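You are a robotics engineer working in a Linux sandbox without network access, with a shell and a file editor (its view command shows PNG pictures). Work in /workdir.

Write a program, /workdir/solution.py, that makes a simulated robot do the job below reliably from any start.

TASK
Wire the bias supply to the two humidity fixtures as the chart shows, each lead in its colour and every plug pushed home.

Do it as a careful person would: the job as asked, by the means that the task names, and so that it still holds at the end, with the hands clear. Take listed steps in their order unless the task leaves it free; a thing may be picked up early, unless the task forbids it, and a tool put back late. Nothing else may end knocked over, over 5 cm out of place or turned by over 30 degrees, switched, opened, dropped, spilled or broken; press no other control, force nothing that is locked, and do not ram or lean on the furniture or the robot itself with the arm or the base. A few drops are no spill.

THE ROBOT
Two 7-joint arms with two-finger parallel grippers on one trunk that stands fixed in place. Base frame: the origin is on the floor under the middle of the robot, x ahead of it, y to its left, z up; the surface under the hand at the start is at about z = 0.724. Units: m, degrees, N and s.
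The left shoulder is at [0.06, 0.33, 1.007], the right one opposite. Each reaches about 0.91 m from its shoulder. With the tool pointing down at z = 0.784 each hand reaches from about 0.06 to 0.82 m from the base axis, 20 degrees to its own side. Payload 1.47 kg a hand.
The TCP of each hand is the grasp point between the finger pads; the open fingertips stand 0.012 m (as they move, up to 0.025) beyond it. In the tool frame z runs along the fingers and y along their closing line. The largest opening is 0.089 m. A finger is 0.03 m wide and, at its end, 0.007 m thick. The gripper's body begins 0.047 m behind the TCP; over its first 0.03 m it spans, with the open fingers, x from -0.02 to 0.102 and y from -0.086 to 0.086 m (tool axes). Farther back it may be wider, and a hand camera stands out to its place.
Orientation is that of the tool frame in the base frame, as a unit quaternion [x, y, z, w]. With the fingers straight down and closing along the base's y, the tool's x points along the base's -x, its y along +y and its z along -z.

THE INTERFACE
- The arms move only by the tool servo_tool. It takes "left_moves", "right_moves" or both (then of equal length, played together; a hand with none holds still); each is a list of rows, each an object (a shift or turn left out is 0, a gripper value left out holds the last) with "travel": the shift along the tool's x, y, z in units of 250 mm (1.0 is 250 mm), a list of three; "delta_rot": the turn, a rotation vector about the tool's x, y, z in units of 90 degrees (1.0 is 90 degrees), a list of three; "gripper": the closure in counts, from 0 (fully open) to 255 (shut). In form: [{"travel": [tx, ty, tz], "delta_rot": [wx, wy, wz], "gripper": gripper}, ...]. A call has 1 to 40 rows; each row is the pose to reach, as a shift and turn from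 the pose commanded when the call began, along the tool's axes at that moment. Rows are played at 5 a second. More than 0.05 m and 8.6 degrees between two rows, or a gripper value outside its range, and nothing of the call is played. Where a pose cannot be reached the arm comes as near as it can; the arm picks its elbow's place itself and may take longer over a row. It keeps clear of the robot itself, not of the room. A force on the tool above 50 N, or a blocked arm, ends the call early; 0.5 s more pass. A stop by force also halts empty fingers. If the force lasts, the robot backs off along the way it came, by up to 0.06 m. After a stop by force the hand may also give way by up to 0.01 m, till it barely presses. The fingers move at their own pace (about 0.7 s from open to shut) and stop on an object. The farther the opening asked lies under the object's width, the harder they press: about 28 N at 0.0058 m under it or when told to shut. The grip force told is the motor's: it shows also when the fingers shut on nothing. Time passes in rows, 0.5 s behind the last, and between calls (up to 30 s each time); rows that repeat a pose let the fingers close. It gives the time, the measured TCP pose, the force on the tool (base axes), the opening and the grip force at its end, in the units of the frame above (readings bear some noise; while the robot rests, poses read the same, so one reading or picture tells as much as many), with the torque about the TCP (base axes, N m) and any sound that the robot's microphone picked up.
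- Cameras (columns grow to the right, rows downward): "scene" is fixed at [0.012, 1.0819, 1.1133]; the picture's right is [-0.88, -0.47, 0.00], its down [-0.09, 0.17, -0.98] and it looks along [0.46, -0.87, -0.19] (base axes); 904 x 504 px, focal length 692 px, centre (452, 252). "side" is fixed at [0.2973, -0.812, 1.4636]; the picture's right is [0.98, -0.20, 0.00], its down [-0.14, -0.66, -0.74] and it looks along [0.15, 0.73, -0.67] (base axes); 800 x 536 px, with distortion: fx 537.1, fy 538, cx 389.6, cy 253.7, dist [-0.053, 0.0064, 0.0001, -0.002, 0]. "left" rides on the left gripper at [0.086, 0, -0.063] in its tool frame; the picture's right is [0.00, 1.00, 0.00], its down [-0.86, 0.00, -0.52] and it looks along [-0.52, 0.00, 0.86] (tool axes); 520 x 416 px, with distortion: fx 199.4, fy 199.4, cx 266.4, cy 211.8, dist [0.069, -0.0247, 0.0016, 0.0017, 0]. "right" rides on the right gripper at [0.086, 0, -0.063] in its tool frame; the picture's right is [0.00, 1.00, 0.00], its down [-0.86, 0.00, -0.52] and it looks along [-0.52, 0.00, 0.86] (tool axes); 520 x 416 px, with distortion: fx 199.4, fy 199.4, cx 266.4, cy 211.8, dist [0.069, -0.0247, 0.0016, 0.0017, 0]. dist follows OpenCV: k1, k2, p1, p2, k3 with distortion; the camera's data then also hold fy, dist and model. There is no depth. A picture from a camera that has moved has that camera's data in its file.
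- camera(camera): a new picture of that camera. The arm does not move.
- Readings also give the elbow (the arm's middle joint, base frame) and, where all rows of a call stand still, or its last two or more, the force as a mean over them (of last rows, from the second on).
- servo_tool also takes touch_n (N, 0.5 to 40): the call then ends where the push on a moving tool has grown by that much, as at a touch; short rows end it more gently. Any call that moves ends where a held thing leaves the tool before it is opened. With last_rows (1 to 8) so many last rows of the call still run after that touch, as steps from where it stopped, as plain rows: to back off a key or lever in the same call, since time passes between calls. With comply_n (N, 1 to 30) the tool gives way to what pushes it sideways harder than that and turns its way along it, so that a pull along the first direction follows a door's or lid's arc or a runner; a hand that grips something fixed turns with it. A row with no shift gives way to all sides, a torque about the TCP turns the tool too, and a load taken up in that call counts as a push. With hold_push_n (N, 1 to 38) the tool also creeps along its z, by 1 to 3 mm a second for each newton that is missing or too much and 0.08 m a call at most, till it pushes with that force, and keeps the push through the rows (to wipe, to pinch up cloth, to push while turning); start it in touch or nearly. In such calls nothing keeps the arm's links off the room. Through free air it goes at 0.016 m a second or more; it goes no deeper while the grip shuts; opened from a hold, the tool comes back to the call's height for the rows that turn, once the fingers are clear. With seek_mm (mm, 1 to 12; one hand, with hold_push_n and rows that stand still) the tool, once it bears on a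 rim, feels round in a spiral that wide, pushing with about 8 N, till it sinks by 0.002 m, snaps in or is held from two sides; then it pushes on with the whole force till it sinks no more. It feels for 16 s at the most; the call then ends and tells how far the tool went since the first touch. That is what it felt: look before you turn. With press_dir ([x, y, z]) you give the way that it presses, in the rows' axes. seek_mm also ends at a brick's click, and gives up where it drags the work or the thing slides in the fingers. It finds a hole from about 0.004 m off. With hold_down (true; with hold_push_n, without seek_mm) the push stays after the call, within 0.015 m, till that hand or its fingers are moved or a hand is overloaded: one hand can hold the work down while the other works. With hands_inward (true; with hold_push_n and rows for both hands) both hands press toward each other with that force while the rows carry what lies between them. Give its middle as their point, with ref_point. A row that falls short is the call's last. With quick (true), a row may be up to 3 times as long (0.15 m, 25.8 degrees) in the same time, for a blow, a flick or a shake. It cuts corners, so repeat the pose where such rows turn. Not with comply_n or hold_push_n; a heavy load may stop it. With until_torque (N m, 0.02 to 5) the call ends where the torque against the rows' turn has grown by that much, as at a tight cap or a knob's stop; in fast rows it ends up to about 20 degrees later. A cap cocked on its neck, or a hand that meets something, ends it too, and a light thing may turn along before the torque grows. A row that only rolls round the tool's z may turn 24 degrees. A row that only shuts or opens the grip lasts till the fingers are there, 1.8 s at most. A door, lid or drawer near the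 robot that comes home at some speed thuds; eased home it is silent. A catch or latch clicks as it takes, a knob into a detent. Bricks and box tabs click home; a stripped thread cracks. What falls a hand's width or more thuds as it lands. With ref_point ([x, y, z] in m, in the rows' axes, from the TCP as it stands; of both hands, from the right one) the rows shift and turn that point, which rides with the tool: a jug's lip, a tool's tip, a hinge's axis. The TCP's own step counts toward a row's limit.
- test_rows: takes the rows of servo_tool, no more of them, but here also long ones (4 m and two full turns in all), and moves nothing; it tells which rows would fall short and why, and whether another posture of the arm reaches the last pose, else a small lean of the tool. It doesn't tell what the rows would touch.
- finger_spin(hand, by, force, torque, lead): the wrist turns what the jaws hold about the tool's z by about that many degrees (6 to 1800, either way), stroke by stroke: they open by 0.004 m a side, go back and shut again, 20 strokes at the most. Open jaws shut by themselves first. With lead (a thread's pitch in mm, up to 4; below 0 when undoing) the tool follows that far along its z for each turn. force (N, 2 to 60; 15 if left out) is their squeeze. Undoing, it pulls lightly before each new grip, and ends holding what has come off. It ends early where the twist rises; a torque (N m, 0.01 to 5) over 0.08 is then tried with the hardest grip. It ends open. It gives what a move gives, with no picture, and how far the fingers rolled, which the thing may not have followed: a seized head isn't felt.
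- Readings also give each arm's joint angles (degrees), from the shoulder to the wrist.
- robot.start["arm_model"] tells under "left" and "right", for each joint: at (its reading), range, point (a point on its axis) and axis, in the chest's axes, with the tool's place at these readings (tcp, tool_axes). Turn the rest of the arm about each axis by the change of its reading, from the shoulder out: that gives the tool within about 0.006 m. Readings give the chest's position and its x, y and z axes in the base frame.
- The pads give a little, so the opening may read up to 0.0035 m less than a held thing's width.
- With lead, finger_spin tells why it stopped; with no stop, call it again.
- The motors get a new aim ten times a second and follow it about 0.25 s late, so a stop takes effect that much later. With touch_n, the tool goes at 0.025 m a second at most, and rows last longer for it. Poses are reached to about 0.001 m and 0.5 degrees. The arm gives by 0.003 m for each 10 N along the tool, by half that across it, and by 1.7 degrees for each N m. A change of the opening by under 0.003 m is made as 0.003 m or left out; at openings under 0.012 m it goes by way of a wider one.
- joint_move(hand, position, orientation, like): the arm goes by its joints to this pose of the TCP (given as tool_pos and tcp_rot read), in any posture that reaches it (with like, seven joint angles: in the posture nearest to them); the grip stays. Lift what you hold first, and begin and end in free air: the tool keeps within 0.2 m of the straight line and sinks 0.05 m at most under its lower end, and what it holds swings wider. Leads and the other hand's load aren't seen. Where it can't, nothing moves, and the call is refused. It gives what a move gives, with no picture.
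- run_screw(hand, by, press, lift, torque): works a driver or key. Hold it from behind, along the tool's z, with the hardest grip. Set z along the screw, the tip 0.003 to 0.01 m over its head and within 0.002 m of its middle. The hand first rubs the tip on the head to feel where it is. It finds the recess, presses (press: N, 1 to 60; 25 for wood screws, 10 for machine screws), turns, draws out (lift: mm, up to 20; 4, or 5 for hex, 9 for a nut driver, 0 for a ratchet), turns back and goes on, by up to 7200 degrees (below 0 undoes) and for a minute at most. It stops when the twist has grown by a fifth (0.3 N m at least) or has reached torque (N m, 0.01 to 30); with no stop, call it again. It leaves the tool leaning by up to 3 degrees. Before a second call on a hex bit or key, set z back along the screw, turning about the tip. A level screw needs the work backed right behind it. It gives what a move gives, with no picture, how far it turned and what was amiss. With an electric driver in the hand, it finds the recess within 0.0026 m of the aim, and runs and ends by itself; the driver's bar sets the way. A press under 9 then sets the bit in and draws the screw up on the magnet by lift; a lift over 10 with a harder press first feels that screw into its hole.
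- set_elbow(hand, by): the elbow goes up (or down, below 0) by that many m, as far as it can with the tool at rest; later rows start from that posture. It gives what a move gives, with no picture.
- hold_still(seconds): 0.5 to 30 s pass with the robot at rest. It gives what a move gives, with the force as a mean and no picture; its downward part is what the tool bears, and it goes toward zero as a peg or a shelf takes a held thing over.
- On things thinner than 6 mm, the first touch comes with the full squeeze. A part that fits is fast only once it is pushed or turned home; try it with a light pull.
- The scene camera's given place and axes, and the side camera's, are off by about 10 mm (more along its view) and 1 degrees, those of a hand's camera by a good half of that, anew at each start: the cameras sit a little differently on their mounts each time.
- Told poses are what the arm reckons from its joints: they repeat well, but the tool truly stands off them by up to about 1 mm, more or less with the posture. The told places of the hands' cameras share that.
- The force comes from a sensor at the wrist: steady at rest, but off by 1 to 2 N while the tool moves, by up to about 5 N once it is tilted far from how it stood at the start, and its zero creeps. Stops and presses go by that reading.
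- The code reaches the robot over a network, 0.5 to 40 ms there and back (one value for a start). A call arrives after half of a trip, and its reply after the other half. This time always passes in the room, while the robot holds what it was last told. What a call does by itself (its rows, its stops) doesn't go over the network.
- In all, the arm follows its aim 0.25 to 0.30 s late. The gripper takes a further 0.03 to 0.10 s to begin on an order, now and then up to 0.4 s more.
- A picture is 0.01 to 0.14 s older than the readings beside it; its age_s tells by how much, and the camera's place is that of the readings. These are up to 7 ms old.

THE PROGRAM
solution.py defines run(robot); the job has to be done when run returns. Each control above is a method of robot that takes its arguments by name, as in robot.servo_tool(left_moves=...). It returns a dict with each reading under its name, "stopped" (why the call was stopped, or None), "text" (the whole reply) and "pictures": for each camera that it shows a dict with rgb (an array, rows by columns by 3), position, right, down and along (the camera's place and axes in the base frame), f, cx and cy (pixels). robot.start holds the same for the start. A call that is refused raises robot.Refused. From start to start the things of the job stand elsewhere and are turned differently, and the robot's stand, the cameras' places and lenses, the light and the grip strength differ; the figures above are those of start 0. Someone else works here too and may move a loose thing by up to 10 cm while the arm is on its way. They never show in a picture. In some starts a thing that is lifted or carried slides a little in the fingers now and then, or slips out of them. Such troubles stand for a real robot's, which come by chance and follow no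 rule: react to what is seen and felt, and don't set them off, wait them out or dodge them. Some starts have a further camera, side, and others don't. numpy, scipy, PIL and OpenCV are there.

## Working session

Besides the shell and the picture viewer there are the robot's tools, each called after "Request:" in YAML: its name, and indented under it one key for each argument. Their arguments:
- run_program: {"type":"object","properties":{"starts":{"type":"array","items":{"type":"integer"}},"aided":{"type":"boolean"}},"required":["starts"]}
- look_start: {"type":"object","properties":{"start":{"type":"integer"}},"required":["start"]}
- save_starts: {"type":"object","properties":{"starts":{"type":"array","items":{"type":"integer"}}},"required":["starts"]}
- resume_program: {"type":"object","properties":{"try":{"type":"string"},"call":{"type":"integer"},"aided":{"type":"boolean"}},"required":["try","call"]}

Start 0 reads:
time: 0.0
left_tool_pos: [0.4331, 0.1627, 1.0424]
left_tcp_rot: [0.0, 1.0, 0.0, 0.0]
left_force: [0.0, 0.0, 0.0]
left_torque: [0.0, 0.0, 0.0]
left_finger_gap: 0.0888
left_finger_force: 0.1
left_joint angles: [51.0, -15.0, -23.7, 118.7, -6.2, 75.1, -150.4]
left_elbow: [0.0577, 0.3661, 1.302]
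right_tool_pos: [0.4045, -0.2248, 1.0781]
right_tcp_rot: [0.0, 1.0, 0.001, 0.0]
right_force: [0.0, 0.0, 0.0]
right_torque: [0.0, 0.0, 0.0]
right_finger_gap: 0.0888
right_finger_force: 0.1
right_joint angles: [64.6, -30.2, -36.1, 120.6, -17.3, 84.9, -145.9]
right_elbow: [0.0412, -0.443, 1.282]
chest position: [-0.0, 0.0001, 1.007]
chest axes: [[1.0, 0.0004, 0.0], [-0.0004, 1.0, 0.0], [0.0, 0.0, 1.0]]
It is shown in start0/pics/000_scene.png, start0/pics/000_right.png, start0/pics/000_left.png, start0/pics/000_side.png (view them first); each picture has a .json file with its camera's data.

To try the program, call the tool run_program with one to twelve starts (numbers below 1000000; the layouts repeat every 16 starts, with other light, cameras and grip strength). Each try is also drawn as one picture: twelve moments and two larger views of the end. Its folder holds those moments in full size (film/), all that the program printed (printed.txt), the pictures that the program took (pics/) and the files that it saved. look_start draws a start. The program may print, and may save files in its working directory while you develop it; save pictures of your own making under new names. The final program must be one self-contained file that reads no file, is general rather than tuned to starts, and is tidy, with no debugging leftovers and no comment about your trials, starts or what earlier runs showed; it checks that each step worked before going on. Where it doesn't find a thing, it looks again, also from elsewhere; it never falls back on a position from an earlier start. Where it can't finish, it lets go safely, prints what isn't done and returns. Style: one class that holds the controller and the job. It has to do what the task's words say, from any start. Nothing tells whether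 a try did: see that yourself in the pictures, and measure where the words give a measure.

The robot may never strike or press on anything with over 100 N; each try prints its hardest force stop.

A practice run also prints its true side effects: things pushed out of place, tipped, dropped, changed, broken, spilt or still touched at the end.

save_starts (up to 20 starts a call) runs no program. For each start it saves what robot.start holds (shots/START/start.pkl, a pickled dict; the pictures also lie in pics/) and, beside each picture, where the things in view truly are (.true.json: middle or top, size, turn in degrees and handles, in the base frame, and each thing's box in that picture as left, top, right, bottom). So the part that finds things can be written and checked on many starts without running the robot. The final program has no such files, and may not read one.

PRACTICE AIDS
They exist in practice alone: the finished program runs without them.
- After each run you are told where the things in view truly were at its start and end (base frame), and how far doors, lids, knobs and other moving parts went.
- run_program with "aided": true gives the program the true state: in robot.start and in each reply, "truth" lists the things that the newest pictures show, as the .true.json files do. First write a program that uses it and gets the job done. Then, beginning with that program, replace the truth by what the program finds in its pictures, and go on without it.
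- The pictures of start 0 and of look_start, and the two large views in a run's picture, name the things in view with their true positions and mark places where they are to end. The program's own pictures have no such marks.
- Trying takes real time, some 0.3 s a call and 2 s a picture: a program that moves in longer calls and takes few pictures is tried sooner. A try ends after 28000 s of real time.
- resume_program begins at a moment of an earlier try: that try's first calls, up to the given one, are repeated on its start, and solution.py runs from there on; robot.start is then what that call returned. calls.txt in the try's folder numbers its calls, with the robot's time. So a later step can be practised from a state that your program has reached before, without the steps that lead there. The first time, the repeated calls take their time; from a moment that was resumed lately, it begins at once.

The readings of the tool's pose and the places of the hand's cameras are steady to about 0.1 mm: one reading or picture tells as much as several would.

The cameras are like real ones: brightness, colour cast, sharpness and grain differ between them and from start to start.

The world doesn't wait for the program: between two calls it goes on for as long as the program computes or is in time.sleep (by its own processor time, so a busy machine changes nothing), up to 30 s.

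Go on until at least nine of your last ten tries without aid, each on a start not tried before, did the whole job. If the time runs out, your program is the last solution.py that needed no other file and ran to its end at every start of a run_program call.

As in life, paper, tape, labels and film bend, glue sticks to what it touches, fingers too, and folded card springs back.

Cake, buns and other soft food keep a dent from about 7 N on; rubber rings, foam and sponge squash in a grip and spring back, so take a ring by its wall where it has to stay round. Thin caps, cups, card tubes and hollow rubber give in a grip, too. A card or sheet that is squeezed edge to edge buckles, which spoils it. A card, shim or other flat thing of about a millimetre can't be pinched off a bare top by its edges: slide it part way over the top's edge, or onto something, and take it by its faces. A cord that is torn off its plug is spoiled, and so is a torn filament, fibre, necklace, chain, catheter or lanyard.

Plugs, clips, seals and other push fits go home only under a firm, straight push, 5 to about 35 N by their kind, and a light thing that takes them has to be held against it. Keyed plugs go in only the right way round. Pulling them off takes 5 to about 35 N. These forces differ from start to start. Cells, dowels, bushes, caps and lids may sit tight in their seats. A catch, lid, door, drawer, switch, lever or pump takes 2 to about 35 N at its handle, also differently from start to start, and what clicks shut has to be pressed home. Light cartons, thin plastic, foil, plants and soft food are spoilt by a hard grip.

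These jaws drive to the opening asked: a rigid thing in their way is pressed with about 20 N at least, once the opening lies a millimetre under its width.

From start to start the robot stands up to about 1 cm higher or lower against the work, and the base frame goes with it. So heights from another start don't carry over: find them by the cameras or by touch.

```bash
cd /workdir; ls -laR . | head -50; cat start0/pics/*.json; nproc; python3 -c "import cv2, numpy, scipy; print(cv2.__version__, numpy.__version__, scipy.__version__)"
```

```text
.:
total 16
drwxr-xr-x  4 agent agent 4096 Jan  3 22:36 .
drwxr-xr-x 22 root  root  4096 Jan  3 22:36 ..
drwxr-xr-x  2 agent agent 4096 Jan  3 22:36 pics
drwxr-xr-x  3 agent agent 4096 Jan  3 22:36 start0

./pics:
total 8
drwxr-xr-x 2 agent agent 4096 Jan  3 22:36 .
drwxr-xr-x 4 agent agent 4096 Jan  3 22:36 ..

./start0:
total 12
drwxr-xr-x 3 agent agent 4096 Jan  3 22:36 .
drwxr-xr-x 4 agent agent 4096 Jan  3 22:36 ..
drwxr-xr-x 2 agent agent 4096 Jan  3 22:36 pics

./start0/pics:
total 2052
drwxr-xr-x 2 agent agent   4096 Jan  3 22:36 .
drwxr-xr-x 3 agent agent   4096 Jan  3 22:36 ..
-rw-r--r-- 1 agent agent    272 Jan  1  1970 000_left.json
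-rw-r--r-- 1 agent agent 353554 Jan  1  1970 000_left.png
-rw-r--r-- 1 agent agent    273 Jan  1  1970 000_right.json
-rw-r--r-- 1 agent agent 341992 Jan  1  1970 000_right.png
-rw-r--r-- 1 agent agent    197 Jan  1  1970 000_scene.json
-rw-r--r-- 1 agent agent 733719 Jan  1  1970 000_scene.png
-rw-r--r-- 1 agent agent    274 Jan  1  1970 000_side.json
-rw-r--r-- 1 agent agent 637052 Jan  1  1970 000_side.png
{"position": [0.3479, 0.1625, 1.1059], "right": [-0.0006, 1.0, 0.0001], "down": [0.8555, 0.0005, 0.5179], "along": [0.5179, 0.0004, -0.8555], "f": 199.4, "cx": 266.4, "cy": 211.8, "fy": 199.4, "dist": [0.069, -0.0247, 0.0016, 0.0017, 0], "model": "radial", "age_s": 0.041}{"position": [0.3186, -0.2249, 1.1412], "right": [0.0002, 1.0, 0.0015], "down": [0.8556, -0.0009, 0.5176], "along": [0.5176, 0.0012, -0.8556], "f": 199.4, "cx": 266.4, "cy": 211.8, "fy": 199.4, "dist": [0.069, -0.0247, 0.0016, 0.0017, 0], "model": "radial", "age_s": 0.019}{"position": [0.012, 1.0819, 1.1133], "right": [-0.8838, -0.4679, 0.0], "down": [-0.0911, 0.172, -0.9809], "along": [0.4589, -0.8669, -0.1946], "f": 692.4, "cx": 452.0, "cy": 252.0, "age_s": 0.051}{"position": [0.2973, -0.812, 1.4636], "right": [0.979, -0.2038, 0.0], "down": [-0.1364, -0.6553, -0.7429], "along": [0.1514, 0.7273, -0.6694], "f": 537.1, "cx": 389.6, "cy": 253.7, "fy": 538.0, "dist": [-0.053, 0.0064, 0.0001, -0.002, 0], "model": "radial", "age_s": 0.083}2
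4.12.0 2.3.5 1.16.1
```

View /workdir/start0/pics/000_scene.png

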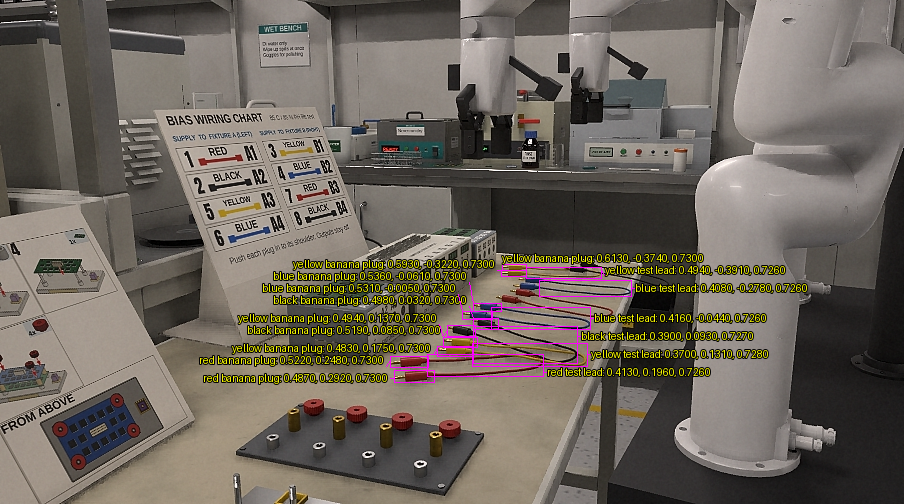

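View /workdir/start0/pics/000_right.png

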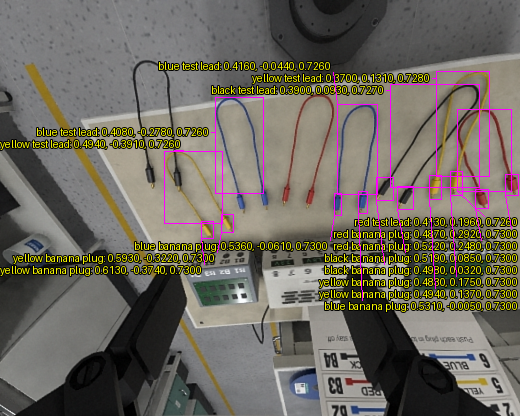

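View /workdir/start0/pics/000_left.png

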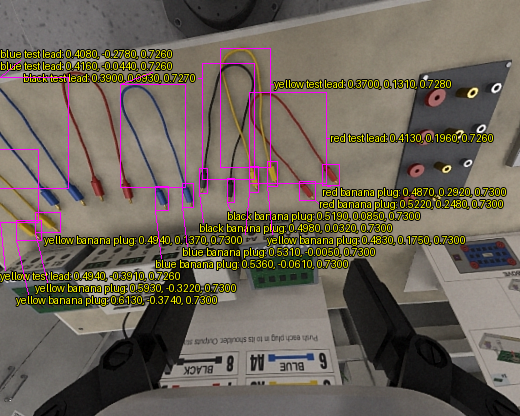

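View /workdir/start0/pics/000_side.png

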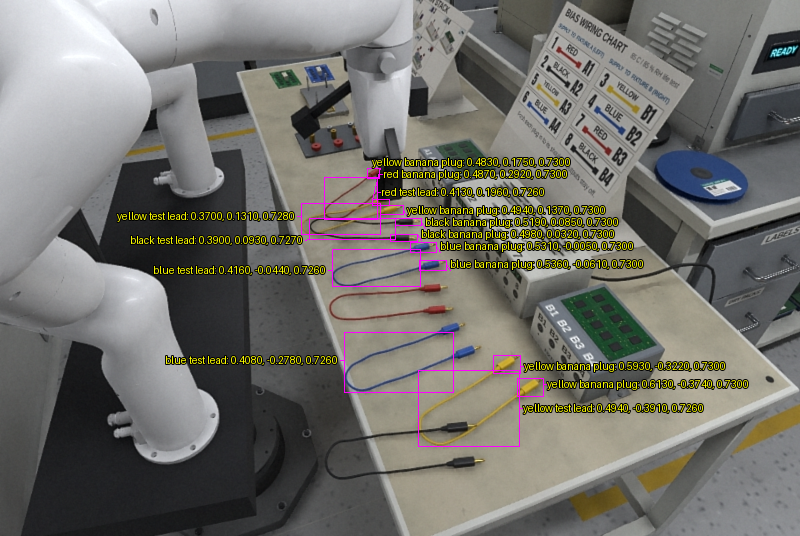

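Request:
save_starts:
  starts: [0,1,2,3,4,5,6,7,8,9,10,11,12,13,14,15]

```text
shots/0: start.pkl, pics/000_scene.true.json, pics/000_right.true.json, pics/000_left.true.json, pics/000_side.true.json
shots/1: start.pkl, pics/000_scene.true.json, pics/000_right.true.json, pics/000_left.true.json, pics/000_side.true.json
shots/2: start.pkl, pics/000_scene.true.json, pics/000_right.true.json, pics/000_left.true.json, pics/000_side.true.json
shots/3: start.pkl, pics/000_scene.true.json, pics/000_right.true.json, pics/000_left.true.json, pics/000_side.true.json
shots/4: start.pkl, pics/000_scene.true.json, pics/000_right.true.json, pics/000_left.true.json, pics/000_side.true.json
shots/5: start.pkl, pics/000_scene.true.json, pics/000_right.true.json, pics/000_left.true.json, pics/000_side.true.json
shots/6: start.pkl, pics/000_scene.true.json, pics/000_right.true.json, pics/000_left.true.json, pics/000_side.true.json
shots/7: start.pkl, pics/000_scene.true.json, pics/000_right.true.json, pics/000_left.true.json, pics/000_side.true.json
shots/8: start.pkl, pics/000_scene.true.json, pics/000_right.true.json, pics/000_left.true.json, pics/000_side.true.json
shots/9: start.pkl, pics/000_scene.true.json, pics/000_right.true.json, pics/000_left.true.json, pics/000_side.true.json
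shots/10: start.pkl, pics/000_scene.true.json, pics/000_right.true.json, pics/000_left.true.json, pics/000_side.true.json
shots/11: start.pkl, pics/000_scene.true.json, pics/000_right.true.json, pics/000_left.true.json, pics/000_side.true.json
shots/12: start.pkl, pics/000_scene.true.json, pics/000_right.true.json, pics/000_left.true.json, pics/000_side.true.json
shots/13: start.pkl, pics/000_scene.true.json, pics/000_right.true.json, pics/000_left.true.json, pics/000_side.true.json
shots/14: start.pkl, pics/000_scene.true.json, pics/000_right.true.json, pics/000_left.true.json, pics/000_side.true.json
shots/15: start.pkl, pics/000_scene.true.json, pics/000_right.true.json, pics/000_left.true.json, pics/000_side.true.json
```

```bash
cd /workdir; ls shots/0 shots/0/pics; for c in scene side left right; do echo $c; cat shots/0/pics/000_$c.true.json; echo; done; python3 -c "
import pickle
d=pickle.load(open('shots/0/start.pkl','rb'))
for k,v in d.items():
    if k!='pictures': print(k,v)
for k,v in d['pictures'].items(): print(k,{a:(b if a!='rgb' else b.shape) for a,b in v.items()})
"
```

```text
shots/0:
pics
start.pkl

shots/0/pics:
000_left.json
000_left.png
000_left.true.json
000_right.json
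000_right.png
000_right.true.json
000_scene.json
000_scene.png
000_scene.true.json
000_side.json
000_side.png
000_side.true.json
scene
{"time_s": 0.0, "things": [{"name": "red test lead", "centre": [0.413, 0.196, 0.726], "corners": [[0.501, 0.232, 0.73], [0.466, 0.275, 0.73], [0.346, 0.167, 0.726], [0.37, 0.136, 0.726]], "top_z": 0.73, "box": [427, 354, 543, 376]}, {"name": "red banana plug", "centre": [0.487, 0.292, 0.73], "size": [0.012, 0.012, 0.056], "yaw": -51.0, "tilt": 90, "foot_top_z": [0.724, 0.736], "box": [394, 370, 434, 382]}, {"name": "red banana plug", "centre": [0.522, 0.248, 0.73], "size": [0.012, 0.012, 0.056], "yaw": -51.0, "tilt": 90, "foot_top_z": [0.724, 0.736], "box": [390, 356, 428, 367]}, {"name": "black test lead", "centre": [0.39, 0.093, 0.727], "corners": [[0.492, 0.089, 0.73], [0.324, 0.14, 0.726], [0.311, 0.102, 0.729], [0.472, 0.04, 0.73]], "top_z": 0.73, "box": [473, 326, 577, 363]}, {"name": "black banana plug", "centre": [0.519, 0.085, 0.73], "size": [0.012, 0.012, 0.056], "yaw": -99.0, "tilt": 90, "foot_top_z": [0.724, 0.736], "box": [447, 325, 475, 336]}, {"name": "black banana plug", "centre": [0.498, 0.032, 0.73], "size": [0.012, 0.012, 0.056], "yaw": -106.0, "tilt": 90, "foot_top_z": [0.724, 0.736], "box": [473, 318, 498, 329]}, {"name": "yellow test lead", "centre": [0.37, 0.131, 0.728], "corners": [[0.467, 0.132, 0.73], [0.457, 0.167, 0.73], [0.293, 0.137, 0.726], [0.305, 0.097, 0.726]], "top_z": 0.73, "box": [472, 343, 587, 366]}, {"name": "yellow banana plug", "centre": [0.483, 0.175, 0.73], "size": [0.012, 0.012, 0.056], "yaw": -74.0, "tilt": 90, "foot_top_z": [0.724, 0.736], "box": [437, 346, 472, 356]}, {"name": "yellow banana plug", "centre": [0.494, 0.137, 0.73], "size": [0.012, 0.012, 0.056], "yaw": -79.0, "tilt": 90, "foot_top_z":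 [0.724, 0.736], "box": [443, 337, 477, 347]}, {"name": "blue test lead", "centre": [0.416, -0.044, 0.726], "corners": [[0.504, -0.007, 0.73], [0.34, -0.034, 0.726], [0.347, -0.071, 0.726], [0.509, -0.063, 0.73]], "top_z": 0.73, "box": [491, 307, 590, 329]}, {"name": "blue banana plug", "centre": [0.531, -0.005, 0.73], "size": [0.012, 0.012, 0.056], "yaw": -85.0, "tilt": 90, "foot_top_z": [0.724, 0.736], "box": [462, 311, 492, 319]}, {"name": "blue banana plug", "centre": [0.536, -0.061, 0.73], "size": [0.012, 0.012, 0.056], "yaw": -85.0, "tilt": 90, "foot_top_z": [0.724, 0.736], "box": [473, 303, 501, 311]}, {"name": "yellow test lead", "centre": [0.494, -0.391, 0.726], "corners": [[0.588, -0.384, 0.73], [0.568, -0.332, 0.73], [0.425, -0.391, 0.726], [0.439, -0.435, 0.726]], "top_z": 0.73, "box": [526, 267, 601, 278]}, {"name": "yellow banana plug", "centre": [0.593, -0.322, 0.73], "size": [0.012, 0.012, 0.056], "yaw": -69.0, "tilt": 90, "foot_top_z": [0.724, 0.736], "box": [501, 270, 526, 276]}, {"name": "yellow banana plug", "centre": [0.613, -0.374, 0.73], "size": [0.012, 0.012, 0.056], "yaw": -69.0, "tilt": 90, "foot_top_z": [0.724, 0.736], "box": [502, 264, 526, 270]}, {"name": "blue test lead", "centre": [0.408, -0.278, 0.726], "corners": [[0.508, -0.288, 0.73], [0.498, -0.233, 0.73], [0.328, -0.277, 0.726], [0.339, -0.315, 0.726]], "top_z": 0.73, "box": [539, 280, 631, 296]}]}
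side
{"time_s": 0.0, "things": [{"name": "red test lead", "centre": [0.413, 0.196, 0.726], "corners": [[0.501, 0.232, 0.73], [0.466, 0.275, 0.73], [0.346, 0.167, 0.726], [0.37, 0.136, 0.726]], "top_z": 0.73, "box": [324, 177, 377, 219]}, {"name": "red banana plug", "centre": [0.487, 0.292, 0.73], "size": [0.012, 0.012, 0.056], "yaw": -51.0, "tilt": 90, "foot_top_z": [0.724, 0.736], "box": [367, 168, 379, 178]}, {"name": "red banana plug", "centre": [0.522, 0.248, 0.73], "size": [0.012, 0.012, 0.056], "yaw": -51.0, "tilt": 90, "foot_top_z": [0.724, 0.736]}, {"name": "black test lead", "centre": [0.39, 0.093, 0.727], "corners": [[0.492, 0.089, 0.73], [0.324, 0.14, 0.726], [0.311, 0.102, 0.729], [0.472, 0.04, 0.73]], "top_z": 0.73, "box": [309, 218, 395, 239]}, {"name": "black banana plug", "centre": [0.519, 0.085, 0.73], "size": [0.012, 0.012, 0.056], "yaw": -99.0, "tilt": 90, "foot_top_z": [0.724, 0.736], "box": [395, 218, 421, 225]}, {"name": "black banana plug", "centre": [0.498, 0.032, 0.73], "size": [0.012, 0.012, 0.056], "yaw": -106.0, "tilt": 90, "foot_top_z": [0.724, 0.736], "box": [390, 234, 417, 241]}, {"name": "yellow test lead", "centre": [0.37, 0.131, 0.728], "corners": [[0.467, 0.132, 0.73], [0.457, 0.167, 0.73], [0.293, 0.137, 0.726], [0.305, 0.097, 0.726]], "top_z": 0.73, "box": [301, 203, 380, 234]}, {"name": "yellow banana plug", "centre": [0.483, 0.175, 0.73], "size": [0.012, 0.012, 0.056], "yaw": -74.0, "tilt": 90, "foot_top_z": [0.724, 0.736], "box": [372, 199, 389, 205]}, {"name": "yellow banana plug", "centre": [0.494, 0.137, 0.73], "size": [0.012, 0.012, 0.056], "yaw": -79.0, "tilt": 90, "foot_top_z": [0.724, 0.736], "box": [380, 205, 403, 214]}, {"name": "blue test lead", "centre": [0.416, -0.044, 0.726], "corners": [[0.504, -0.007, 0.73], [0.34, -0.034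, 0.726], [0.347, -0.071, 0.726], [0.509, -0.063, 0.73]], "top_z": 0.73, "box": [332, 249, 420, 286]}, {"name": "blue banana plug", "centre": [0.531, -0.005, 0.73], "size": [0.012, 0.012, 0.056], "yaw": -85.0, "tilt": 90, "foot_top_z": [0.724, 0.736], "box": [410, 242, 436, 252]}, {"name": "blue banana plug", "centre": [0.536, -0.061, 0.73], "size": [0.012, 0.012, 0.056], "yaw": -85.0, "tilt": 90, "foot_top_z": [0.724, 0.736], "box": [419, 260, 446, 270]}, {"name": "yellow test lead", "centre": [0.494, -0.391, 0.726], "corners": [[0.588, -0.384, 0.73], [0.568, -0.332, 0.73], [0.425, -0.391, 0.726], [0.439, -0.435, 0.726]], "top_z": 0.73, "box": [418, 370, 519, 446]}, {"name": "yellow banana plug", "centre": [0.593, -0.322, 0.73], "size": [0.012, 0.012, 0.056], "yaw": -69.0, "tilt": 90, "foot_top_z": [0.724, 0.736], "box": [493, 355, 520, 373]}, {"name": "yellow banana plug", "centre": [0.613, -0.374, 0.73], "size": [0.012, 0.012, 0.056], "yaw": -69.0, "tilt": 90, "foot_top_z": [0.724, 0.736], "box": [517, 378, 543, 396]}, {"name": "blue test lead", "centre": [0.408, -0.278, 0.726], "corners": [[0.508, -0.288, 0.73], [0.498, -0.233, 0.73], [0.328, -0.277, 0.726], [0.339, -0.315, 0.726]], "top_z": 0.73, "box": [344, 332, 453, 392]}]}
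left
{"time_s": 0.0, "things": [{"name": "red test lead", "centre": [0.413, 0.196, 0.726], "corners": [[0.501, 0.232, 0.73], [0.466, 0.275, 0.73], [0.346, 0.167, 0.726], [0.37, 0.136, 0.726]], "top_z": 0.73, "box": [249, 92, 326, 183]}, {"name": "red banana plug", "centre": [0.487, 0.292, 0.73], "size": [0.012, 0.012, 0.056], "yaw": -51.0, "tilt": 90, "foot_top_z": [0.724, 0.736], "box": [322, 164, 339, 185]}, {"name": "red banana plug", "centre": [0.522, 0.248, 0.73], "size": [0.012, 0.012, 0.056], "yaw": -51.0, "tilt": 90, "foot_top_z": [0.724, 0.736], "box": [299, 181, 315, 200]}, {"name": "black test lead", "centre": [0.39, 0.093, 0.727], "corners": [[0.492, 0.089, 0.73], [0.324, 0.14, 0.726], [0.311, 0.102, 0.729], [0.472, 0.04, 0.73]], "top_z": 0.73, "box": [202, 63, 254, 179]}, {"name": "black banana plug", "centre": [0.519, 0.085, 0.73], "size": [0.012, 0.012, 0.056], "yaw": -99.0, "tilt": 90, "foot_top_z": [0.724, 0.736], "box": [227, 178, 234, 202]}, {"name": "black banana plug", "centre": [0.498, 0.032, 0.73], "size": [0.012, 0.012, 0.056], "yaw": -106.0, "tilt": 90, "foot_top_z": [0.724, 0.736], "box": [199, 168, 207, 193]}, {"name": "yellow test lead", "centre": [0.37, 0.131, 0.728], "corners": [[0.467, 0.132, 0.73], [0.457, 0.167, 0.73], [0.293, 0.137, 0.726], [0.305, 0.097, 0.726]], "top_z": 0.73, "box": [220, 48, 270, 167]}, {"name": "yellow banana plug", "centre": [0.483, 0.175, 0.73], "size": [0.012, 0.012, 0.056], "yaw": -74.0, "tilt": 90, "foot_top_z": [0.724, 0.736], "box": [267, 161, 277, 186]}, {"name": "yellow banana plug", "centre": [0.494, 0.137, 0.73], "size": [0.012, 0.012, 0.056], "yaw": -79.0, "tilt": 90, "foot_top_z": [0.724, 0.736], "box": [249, 166, 258, 192]}, {"name": "blue test lead", "centre": [0.416, -0.044, 0.726], "corners": [[0.504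, -0.007, 0.73], [0.34, -0.034, 0.726], [0.347, -0.071, 0.726], [0.509, -0.063, 0.73]], "top_z": 0.73, "box": [120, 84, 185, 187]}, {"name": "blue banana plug", "centre": [0.531, -0.005, 0.73], "size": [0.012, 0.012, 0.056], "yaw": -85.0, "tilt": 90, "foot_top_z": [0.724, 0.736], "box": [182, 183, 193, 207]}, {"name": "blue banana plug", "centre": [0.536, -0.061, 0.73], "size": [0.012, 0.012, 0.056], "yaw": -85.0, "tilt": 90, "foot_top_z": [0.724, 0.736], "box": [155, 186, 168, 210]}, {"name": "yellow test lead", "centre": [0.494, -0.391, 0.726], "corners": [[0.588, -0.384, 0.73], [0.568, -0.332, 0.73], [0.425, -0.391, 0.726], [0.439, -0.435, 0.726]], "top_z": 0.73, "box": [-27, 149, 38, 222]}, {"name": "yellow banana plug", "centre": [0.593, -0.322, 0.73], "size": [0.012, 0.012, 0.056], "yaw": -69.0, "tilt": 90, "foot_top_z": [0.724, 0.736], "box": [35, 212, 60, 232]}, {"name": "yellow banana plug", "centre": [0.613, -0.374, 0.73], "size": [0.012, 0.012, 0.056], "yaw": -69.0, "tilt": 90, "foot_top_z": [0.724, 0.736], "box": [16, 220, 41, 240]}, {"name": "blue test lead", "centre": [0.408, -0.278, 0.726], "corners": [[0.508, -0.288, 0.73], [0.498, -0.233, 0.73], [0.328, -0.277, 0.726], [0.339, -0.315, 0.726]], "top_z": 0.73, "box": [-27, 77, 68, 188]}]}
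right
{"time_s": 0.0, "things": [{"name": "red test lead", "centre": [0.413, 0.196, 0.726], "corners": [[0.501, 0.232, 0.73], [0.466, 0.275, 0.73], [0.346, 0.167, 0.726], [0.37, 0.136, 0.726]], "top_z": 0.73, "box": [457, 109, 511, 191]}, {"name": "red banana plug", "centre": [0.487, 0.292, 0.73], "size": [0.012, 0.012, 0.056], "yaw": -51.0, "tilt": 90, "foot_top_z": [0.724, 0.736], "box": [505, 174, 518, 195]}, {"name": "red banana plug", "centre": [0.522, 0.248, 0.73], "size": [0.012, 0.012, 0.056], "yaw": -51.0, "tilt": 90, "foot_top_z": [0.724, 0.736], "box": [475, 189, 488, 208]}, {"name": "black test lead", "centre": [0.39, 0.093, 0.727], "corners": [[0.492, 0.089, 0.73], [0.324, 0.14, 0.726], [0.311, 0.102, 0.729], [0.472, 0.04, 0.73]], "top_z": 0.73, "box": [390, 84, 479, 187]}, {"name": "black banana plug", "centre": [0.519, 0.085, 0.73], "size": [0.012, 0.012, 0.056], "yaw": -99.0, "tilt": 90, "foot_top_z": [0.724, 0.736], "box": [397, 186, 413, 209]}, {"name": "black banana plug", "centre": [0.498, 0.032, 0.73], "size": [0.012, 0.012, 0.056], "yaw": -106.0, "tilt": 90, "foot_top_z": [0.724, 0.736], "box": [376, 177, 393, 200]}, {"name": "yellow test lead", "centre": [0.37, 0.131, 0.728], "corners": [[0.467, 0.132, 0.73], [0.457, 0.167, 0.73], [0.293, 0.137, 0.726], [0.305, 0.097, 0.726]], "top_z": 0.73, "box": [436, 71, 489, 176]}, {"name": "yellow banana plug", "centre": [0.483, 0.175, 0.73], "size": [0.012, 0.012, 0.056], "yaw": -74.0, "tilt": 90, "foot_top_z": [0.724, 0.736], "box": [450, 171, 462, 195]}, {"name": "yellow banana plug", "centre": [0.494, 0.137, 0.73], "size": [0.012, 0.012, 0.056], "yaw": -79.0, "tilt": 90, "foot_top_z": [0.724, 0.736], "box": [429, 175, 441, 199]}, {"name": "blue test lead", "centre": [0.416, -0.044, 0.726], "corners": [[0.504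, -0.007, 0.73], [0.34, -0.034, 0.726], [0.347, -0.071, 0.726], [0.509, -0.063, 0.73]], "top_z": 0.73, "box": [337, 104, 377, 194]}, {"name": "blue banana plug", "centre": [0.531, -0.005, 0.73], "size": [0.012, 0.012, 0.056], "yaw": -85.0, "tilt": 90, "foot_top_z": [0.724, 0.736], "box": [358, 191, 367, 213]}, {"name": "blue banana plug", "centre": [0.536, -0.061, 0.73], "size": [0.012, 0.012, 0.056], "yaw": -85.0, "tilt": 90, "foot_top_z": [0.724, 0.736], "box": [334, 193, 341, 215]}, {"name": "yellow test lead", "centre": [0.494, -0.391, 0.726], "corners": [[0.588, -0.384, 0.73], [0.568, -0.332, 0.73], [0.425, -0.391, 0.726], [0.439, -0.435, 0.726]], "top_z": 0.73, "box": [164, 151, 222, 223]}, {"name": "yellow banana plug", "centre": [0.593, -0.322, 0.73], "size": [0.012, 0.012, 0.056], "yaw": -69.0, "tilt": 90, "foot_top_z": [0.724, 0.736], "box": [221, 214, 233, 232]}, {"name": "yellow banana plug", "centre": [0.613, -0.374, 0.73], "size": [0.012, 0.012, 0.056], "yaw": -69.0, "tilt": 90, "foot_top_z": [0.724, 0.736], "box": [201, 221, 213, 238]}, {"name": "blue test lead", "centre": [0.408, -0.278, 0.726], "corners": [[0.508, -0.288, 0.73], [0.498, -0.233, 0.73], [0.328, -0.277, 0.726], [0.339, -0.315, 0.726]], "top_z": 0.73, "box": [215, 97, 263, 193]}]}
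stopped None
text time: 0.0
left_tool_pos: [0.4331, 0.1627, 1.0424]
left_tcp_rot: [0.0, 1.0, 0.0, 0.0]
left_force: [0.0, 0.0, 0.0]
left_torque: [0.0, 0.0, 0.0]
left_finger_gap: 0.0888
left_finger_force: 0.1
left_joint angles: [51.0, -15.0, -23.7, 118.7, -6.2, 75.1, -150.4]
left_elbow: [0.0577, 0.3661, 1.302]
right_tool_pos: [0.4045, -0.2248, 1.0781]
right_tcp_rot: [0.0, 1.0, 0.001, 0.0]
right_force: [0.0, 0.0, 0.0]
right_torque: [0.0, 0.0, 0.0]
right_finger_gap: 0.0888
right_finger_force: 0.1
right_joint angles: [64.6, -30.2, -36.1, 120.6, -17.3, 84.9, -145.9]
right_elbow: [0.0412, -0.443, 1.282]
chest position: [-0.0, 0.0001, 1.007]
chest axes: [[1.0, 0.0004, 0.0], [-0.0004, 1.0, 0.0], [0.0, 0.0, 1.0]]
time 0.0
left_tool_pos [0.4331, 0.1627, 1.0424]
left_tcp_rot [0.0, 1.0, 0.0, 0.0]
left_force [0.0, 0.0, 0.0]
left_torque [0.0, 0.0, 0.0]
left_finger_gap 0.0888
left_finger_force 0.1
left_joint angles [51.0, -15.0, -23.7, 118.7, -6.2, 75.1, -150.4]
left_elbow [0.0577, 0.3661, 1.302]
right_tool_pos [0.4045, -0.2248, 1.0781]
right_tcp_rot [0.0, 1.0, 0.001, 0.0]
right_force [0.0, 0.0, 0.0]
right_torque [0.0, 0.0, 0.0]
right_finger_gap 0.0888
right_finger_force 0.1
right_joint angles [64.6, -30.2, -36.1, 120.6, -17.3, 84.9, -145.9]
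right_elbow [0.0412, -0.443, 1.282]
chest position [-0.0, 0.0001, 1.007]
chest axes [[1.0, 0.0004, 0.0], [-0.0004, 1.0, 0.0], [0.0, 0.0, 1.0]]
arm_model {'left': {'at': [50.96, -14.98, -23.68, 118.68, -6.17, 75.15, -150.4], 'range': [[-175.0, 175.0], [-116.0, 118.0], [-175.0, 175.0], [-3.0, 181.0], [-175.0, 175.0], [-95.0, 178.0], [-175.0, 175.0]], 'point': [[0.06, 0.33, 0.0], [0.06, 0.33, 0.0], [0.0123, 0.3888, 0.283], [0.0579, 0.366, 0.2955], [0.3671, 0.2001, 0.2823], [0.3671, 0.2001, 0.2823], [0.4333, 0.1626, 0.1853]], 'axis': [[0.0, 0.0, -1.0], [0.7767, 0.6299, 0.0], [0.1628, -0.2008, -0.966], [0.4669, 0.8782, -0.1038], [-0.8407, 0.4772, 0.256], [0.4937, 0.8697, 0.0], [-0.0003, 0.0001, 1.0]], 'slides': [False, False, False, False, False, False, False], 'tcp': [0.4333, 0.1625, 0.0355], 'tool_axes': [[-1.0, -0.0004, -0.0003], [-0.0004, 1.0, -0.0001], [0.0003, -0.0001, -1.0]]}, 'right': {'at': [64.65, -30.24, -36.07, 120.55, -17.26, 84.89, -145.95], 'range': [[-175.0, 175.0], [-116.0, 118.0], [-175.0, 175.0], [-3.0, 181.0], [-175.0, 175.0], [-95.0, 178.0], [-175.0, 175.0]], 'point': [[0.06, -0.33, 0.0], [0.06, -0.33, 0.0], [-0.0032, -0.4634, 0.2531], [0.0404, -0.4435, 0.2745], [0.3415, -0.2679, 0.3179], [0.3415, -0.2679, 0.3179], [0.4044, -0.2252, 0.2209]], 'axis': [[0.0, 0.0, 1.0], [-0.9037, 0.4282, 0.0], [-0.2156, -0.4551, 0.8639], [-0.5127, 0.8057, 0.2965], [0.8253, 0.5577, -0.0886], [-0.5599, 0.8286, 0.001], [-0.0002, 0.0011, -1.0]], 'slides': [False, False, False, False, False, False, False], 'tcp': [0.4044, -0.225, 0.0711], 'tool_axes': [[-1.0, 0.0002, 0.0002], [0.0002, 1.0, 0.0011], [-0.0002, 0.0011, -1.0]]}}
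scene {'position': array([0.012 , 1.0819, 1.1133]), 'right': array([-0.8838, -0.4679,  0.    ]), 'down': array([-0.0911,  0.172 , -0.9809]), 'along': array([ 0.4589, -0.8669, -0.1946]), 'f': 692.4, 'cx': 452.0, 'cy': 252.0, 'age_s': 0.051, 'rgb': (504, 904, 3)}
right {'position': array([ 0.3186, -0.2249,  1.1412]), 'right': array([2.0e-04, 1.0e+00, 1.5e-03]), 'down': array([ 0.8556, -0.0009,  0.5176]), 'along': array([ 0.5176,  0.0012, -0.8556]), 'f': 199.4, 'cx': 266.4, 'cy': 211.8, 'fy': 199.4, 'dist': array([ 0.069 , -0.0247,  0.0016,  0.0017,  0.    ]), 'model': 'radial', 'age_s': 0.019, 'rgb': (416, 520, 3)}
left {'position': array([0.3479, 0.1625, 1.1059]), 'right': array([-6.e-04,  1.e+00,  1.e-04]), 'down': array([8.555e-01, 5.000e-04, 5.179e-01]), 'along': array([ 5.179e-01,  4.000e-04, -8.555e-01]), 'f': 199.4, 'cx': 266.4, 'cy': 211.8, 'fy': 199.4, 'dist': array([ 0.069 , -0.0247,  0.0016,  0.0017,  0.    ]), 'model': 'radial', 'age_s': 0.041, 'rgb': (416, 520, 3)}
side {'position': array([ 0.2973, -0.812 ,  1.4636]), 'right': array([ 0.979 , -0.2038,  0.    ]), 'down': array([-0.1364, -0.6553, -0.7429]), 'along': array([ 0.1514,  0.7273, -0.6694]), 'f': 537.1, 'cx': 389.6, 'cy': 253.7, 'fy': 538.0, 'dist': array([-0.053 ,  0.0064,  0.0001, -0.002 ,  0.    ]), 'model': 'radial', 'age_s': 0.083, 'rgb': (536, 800, 3)}
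```

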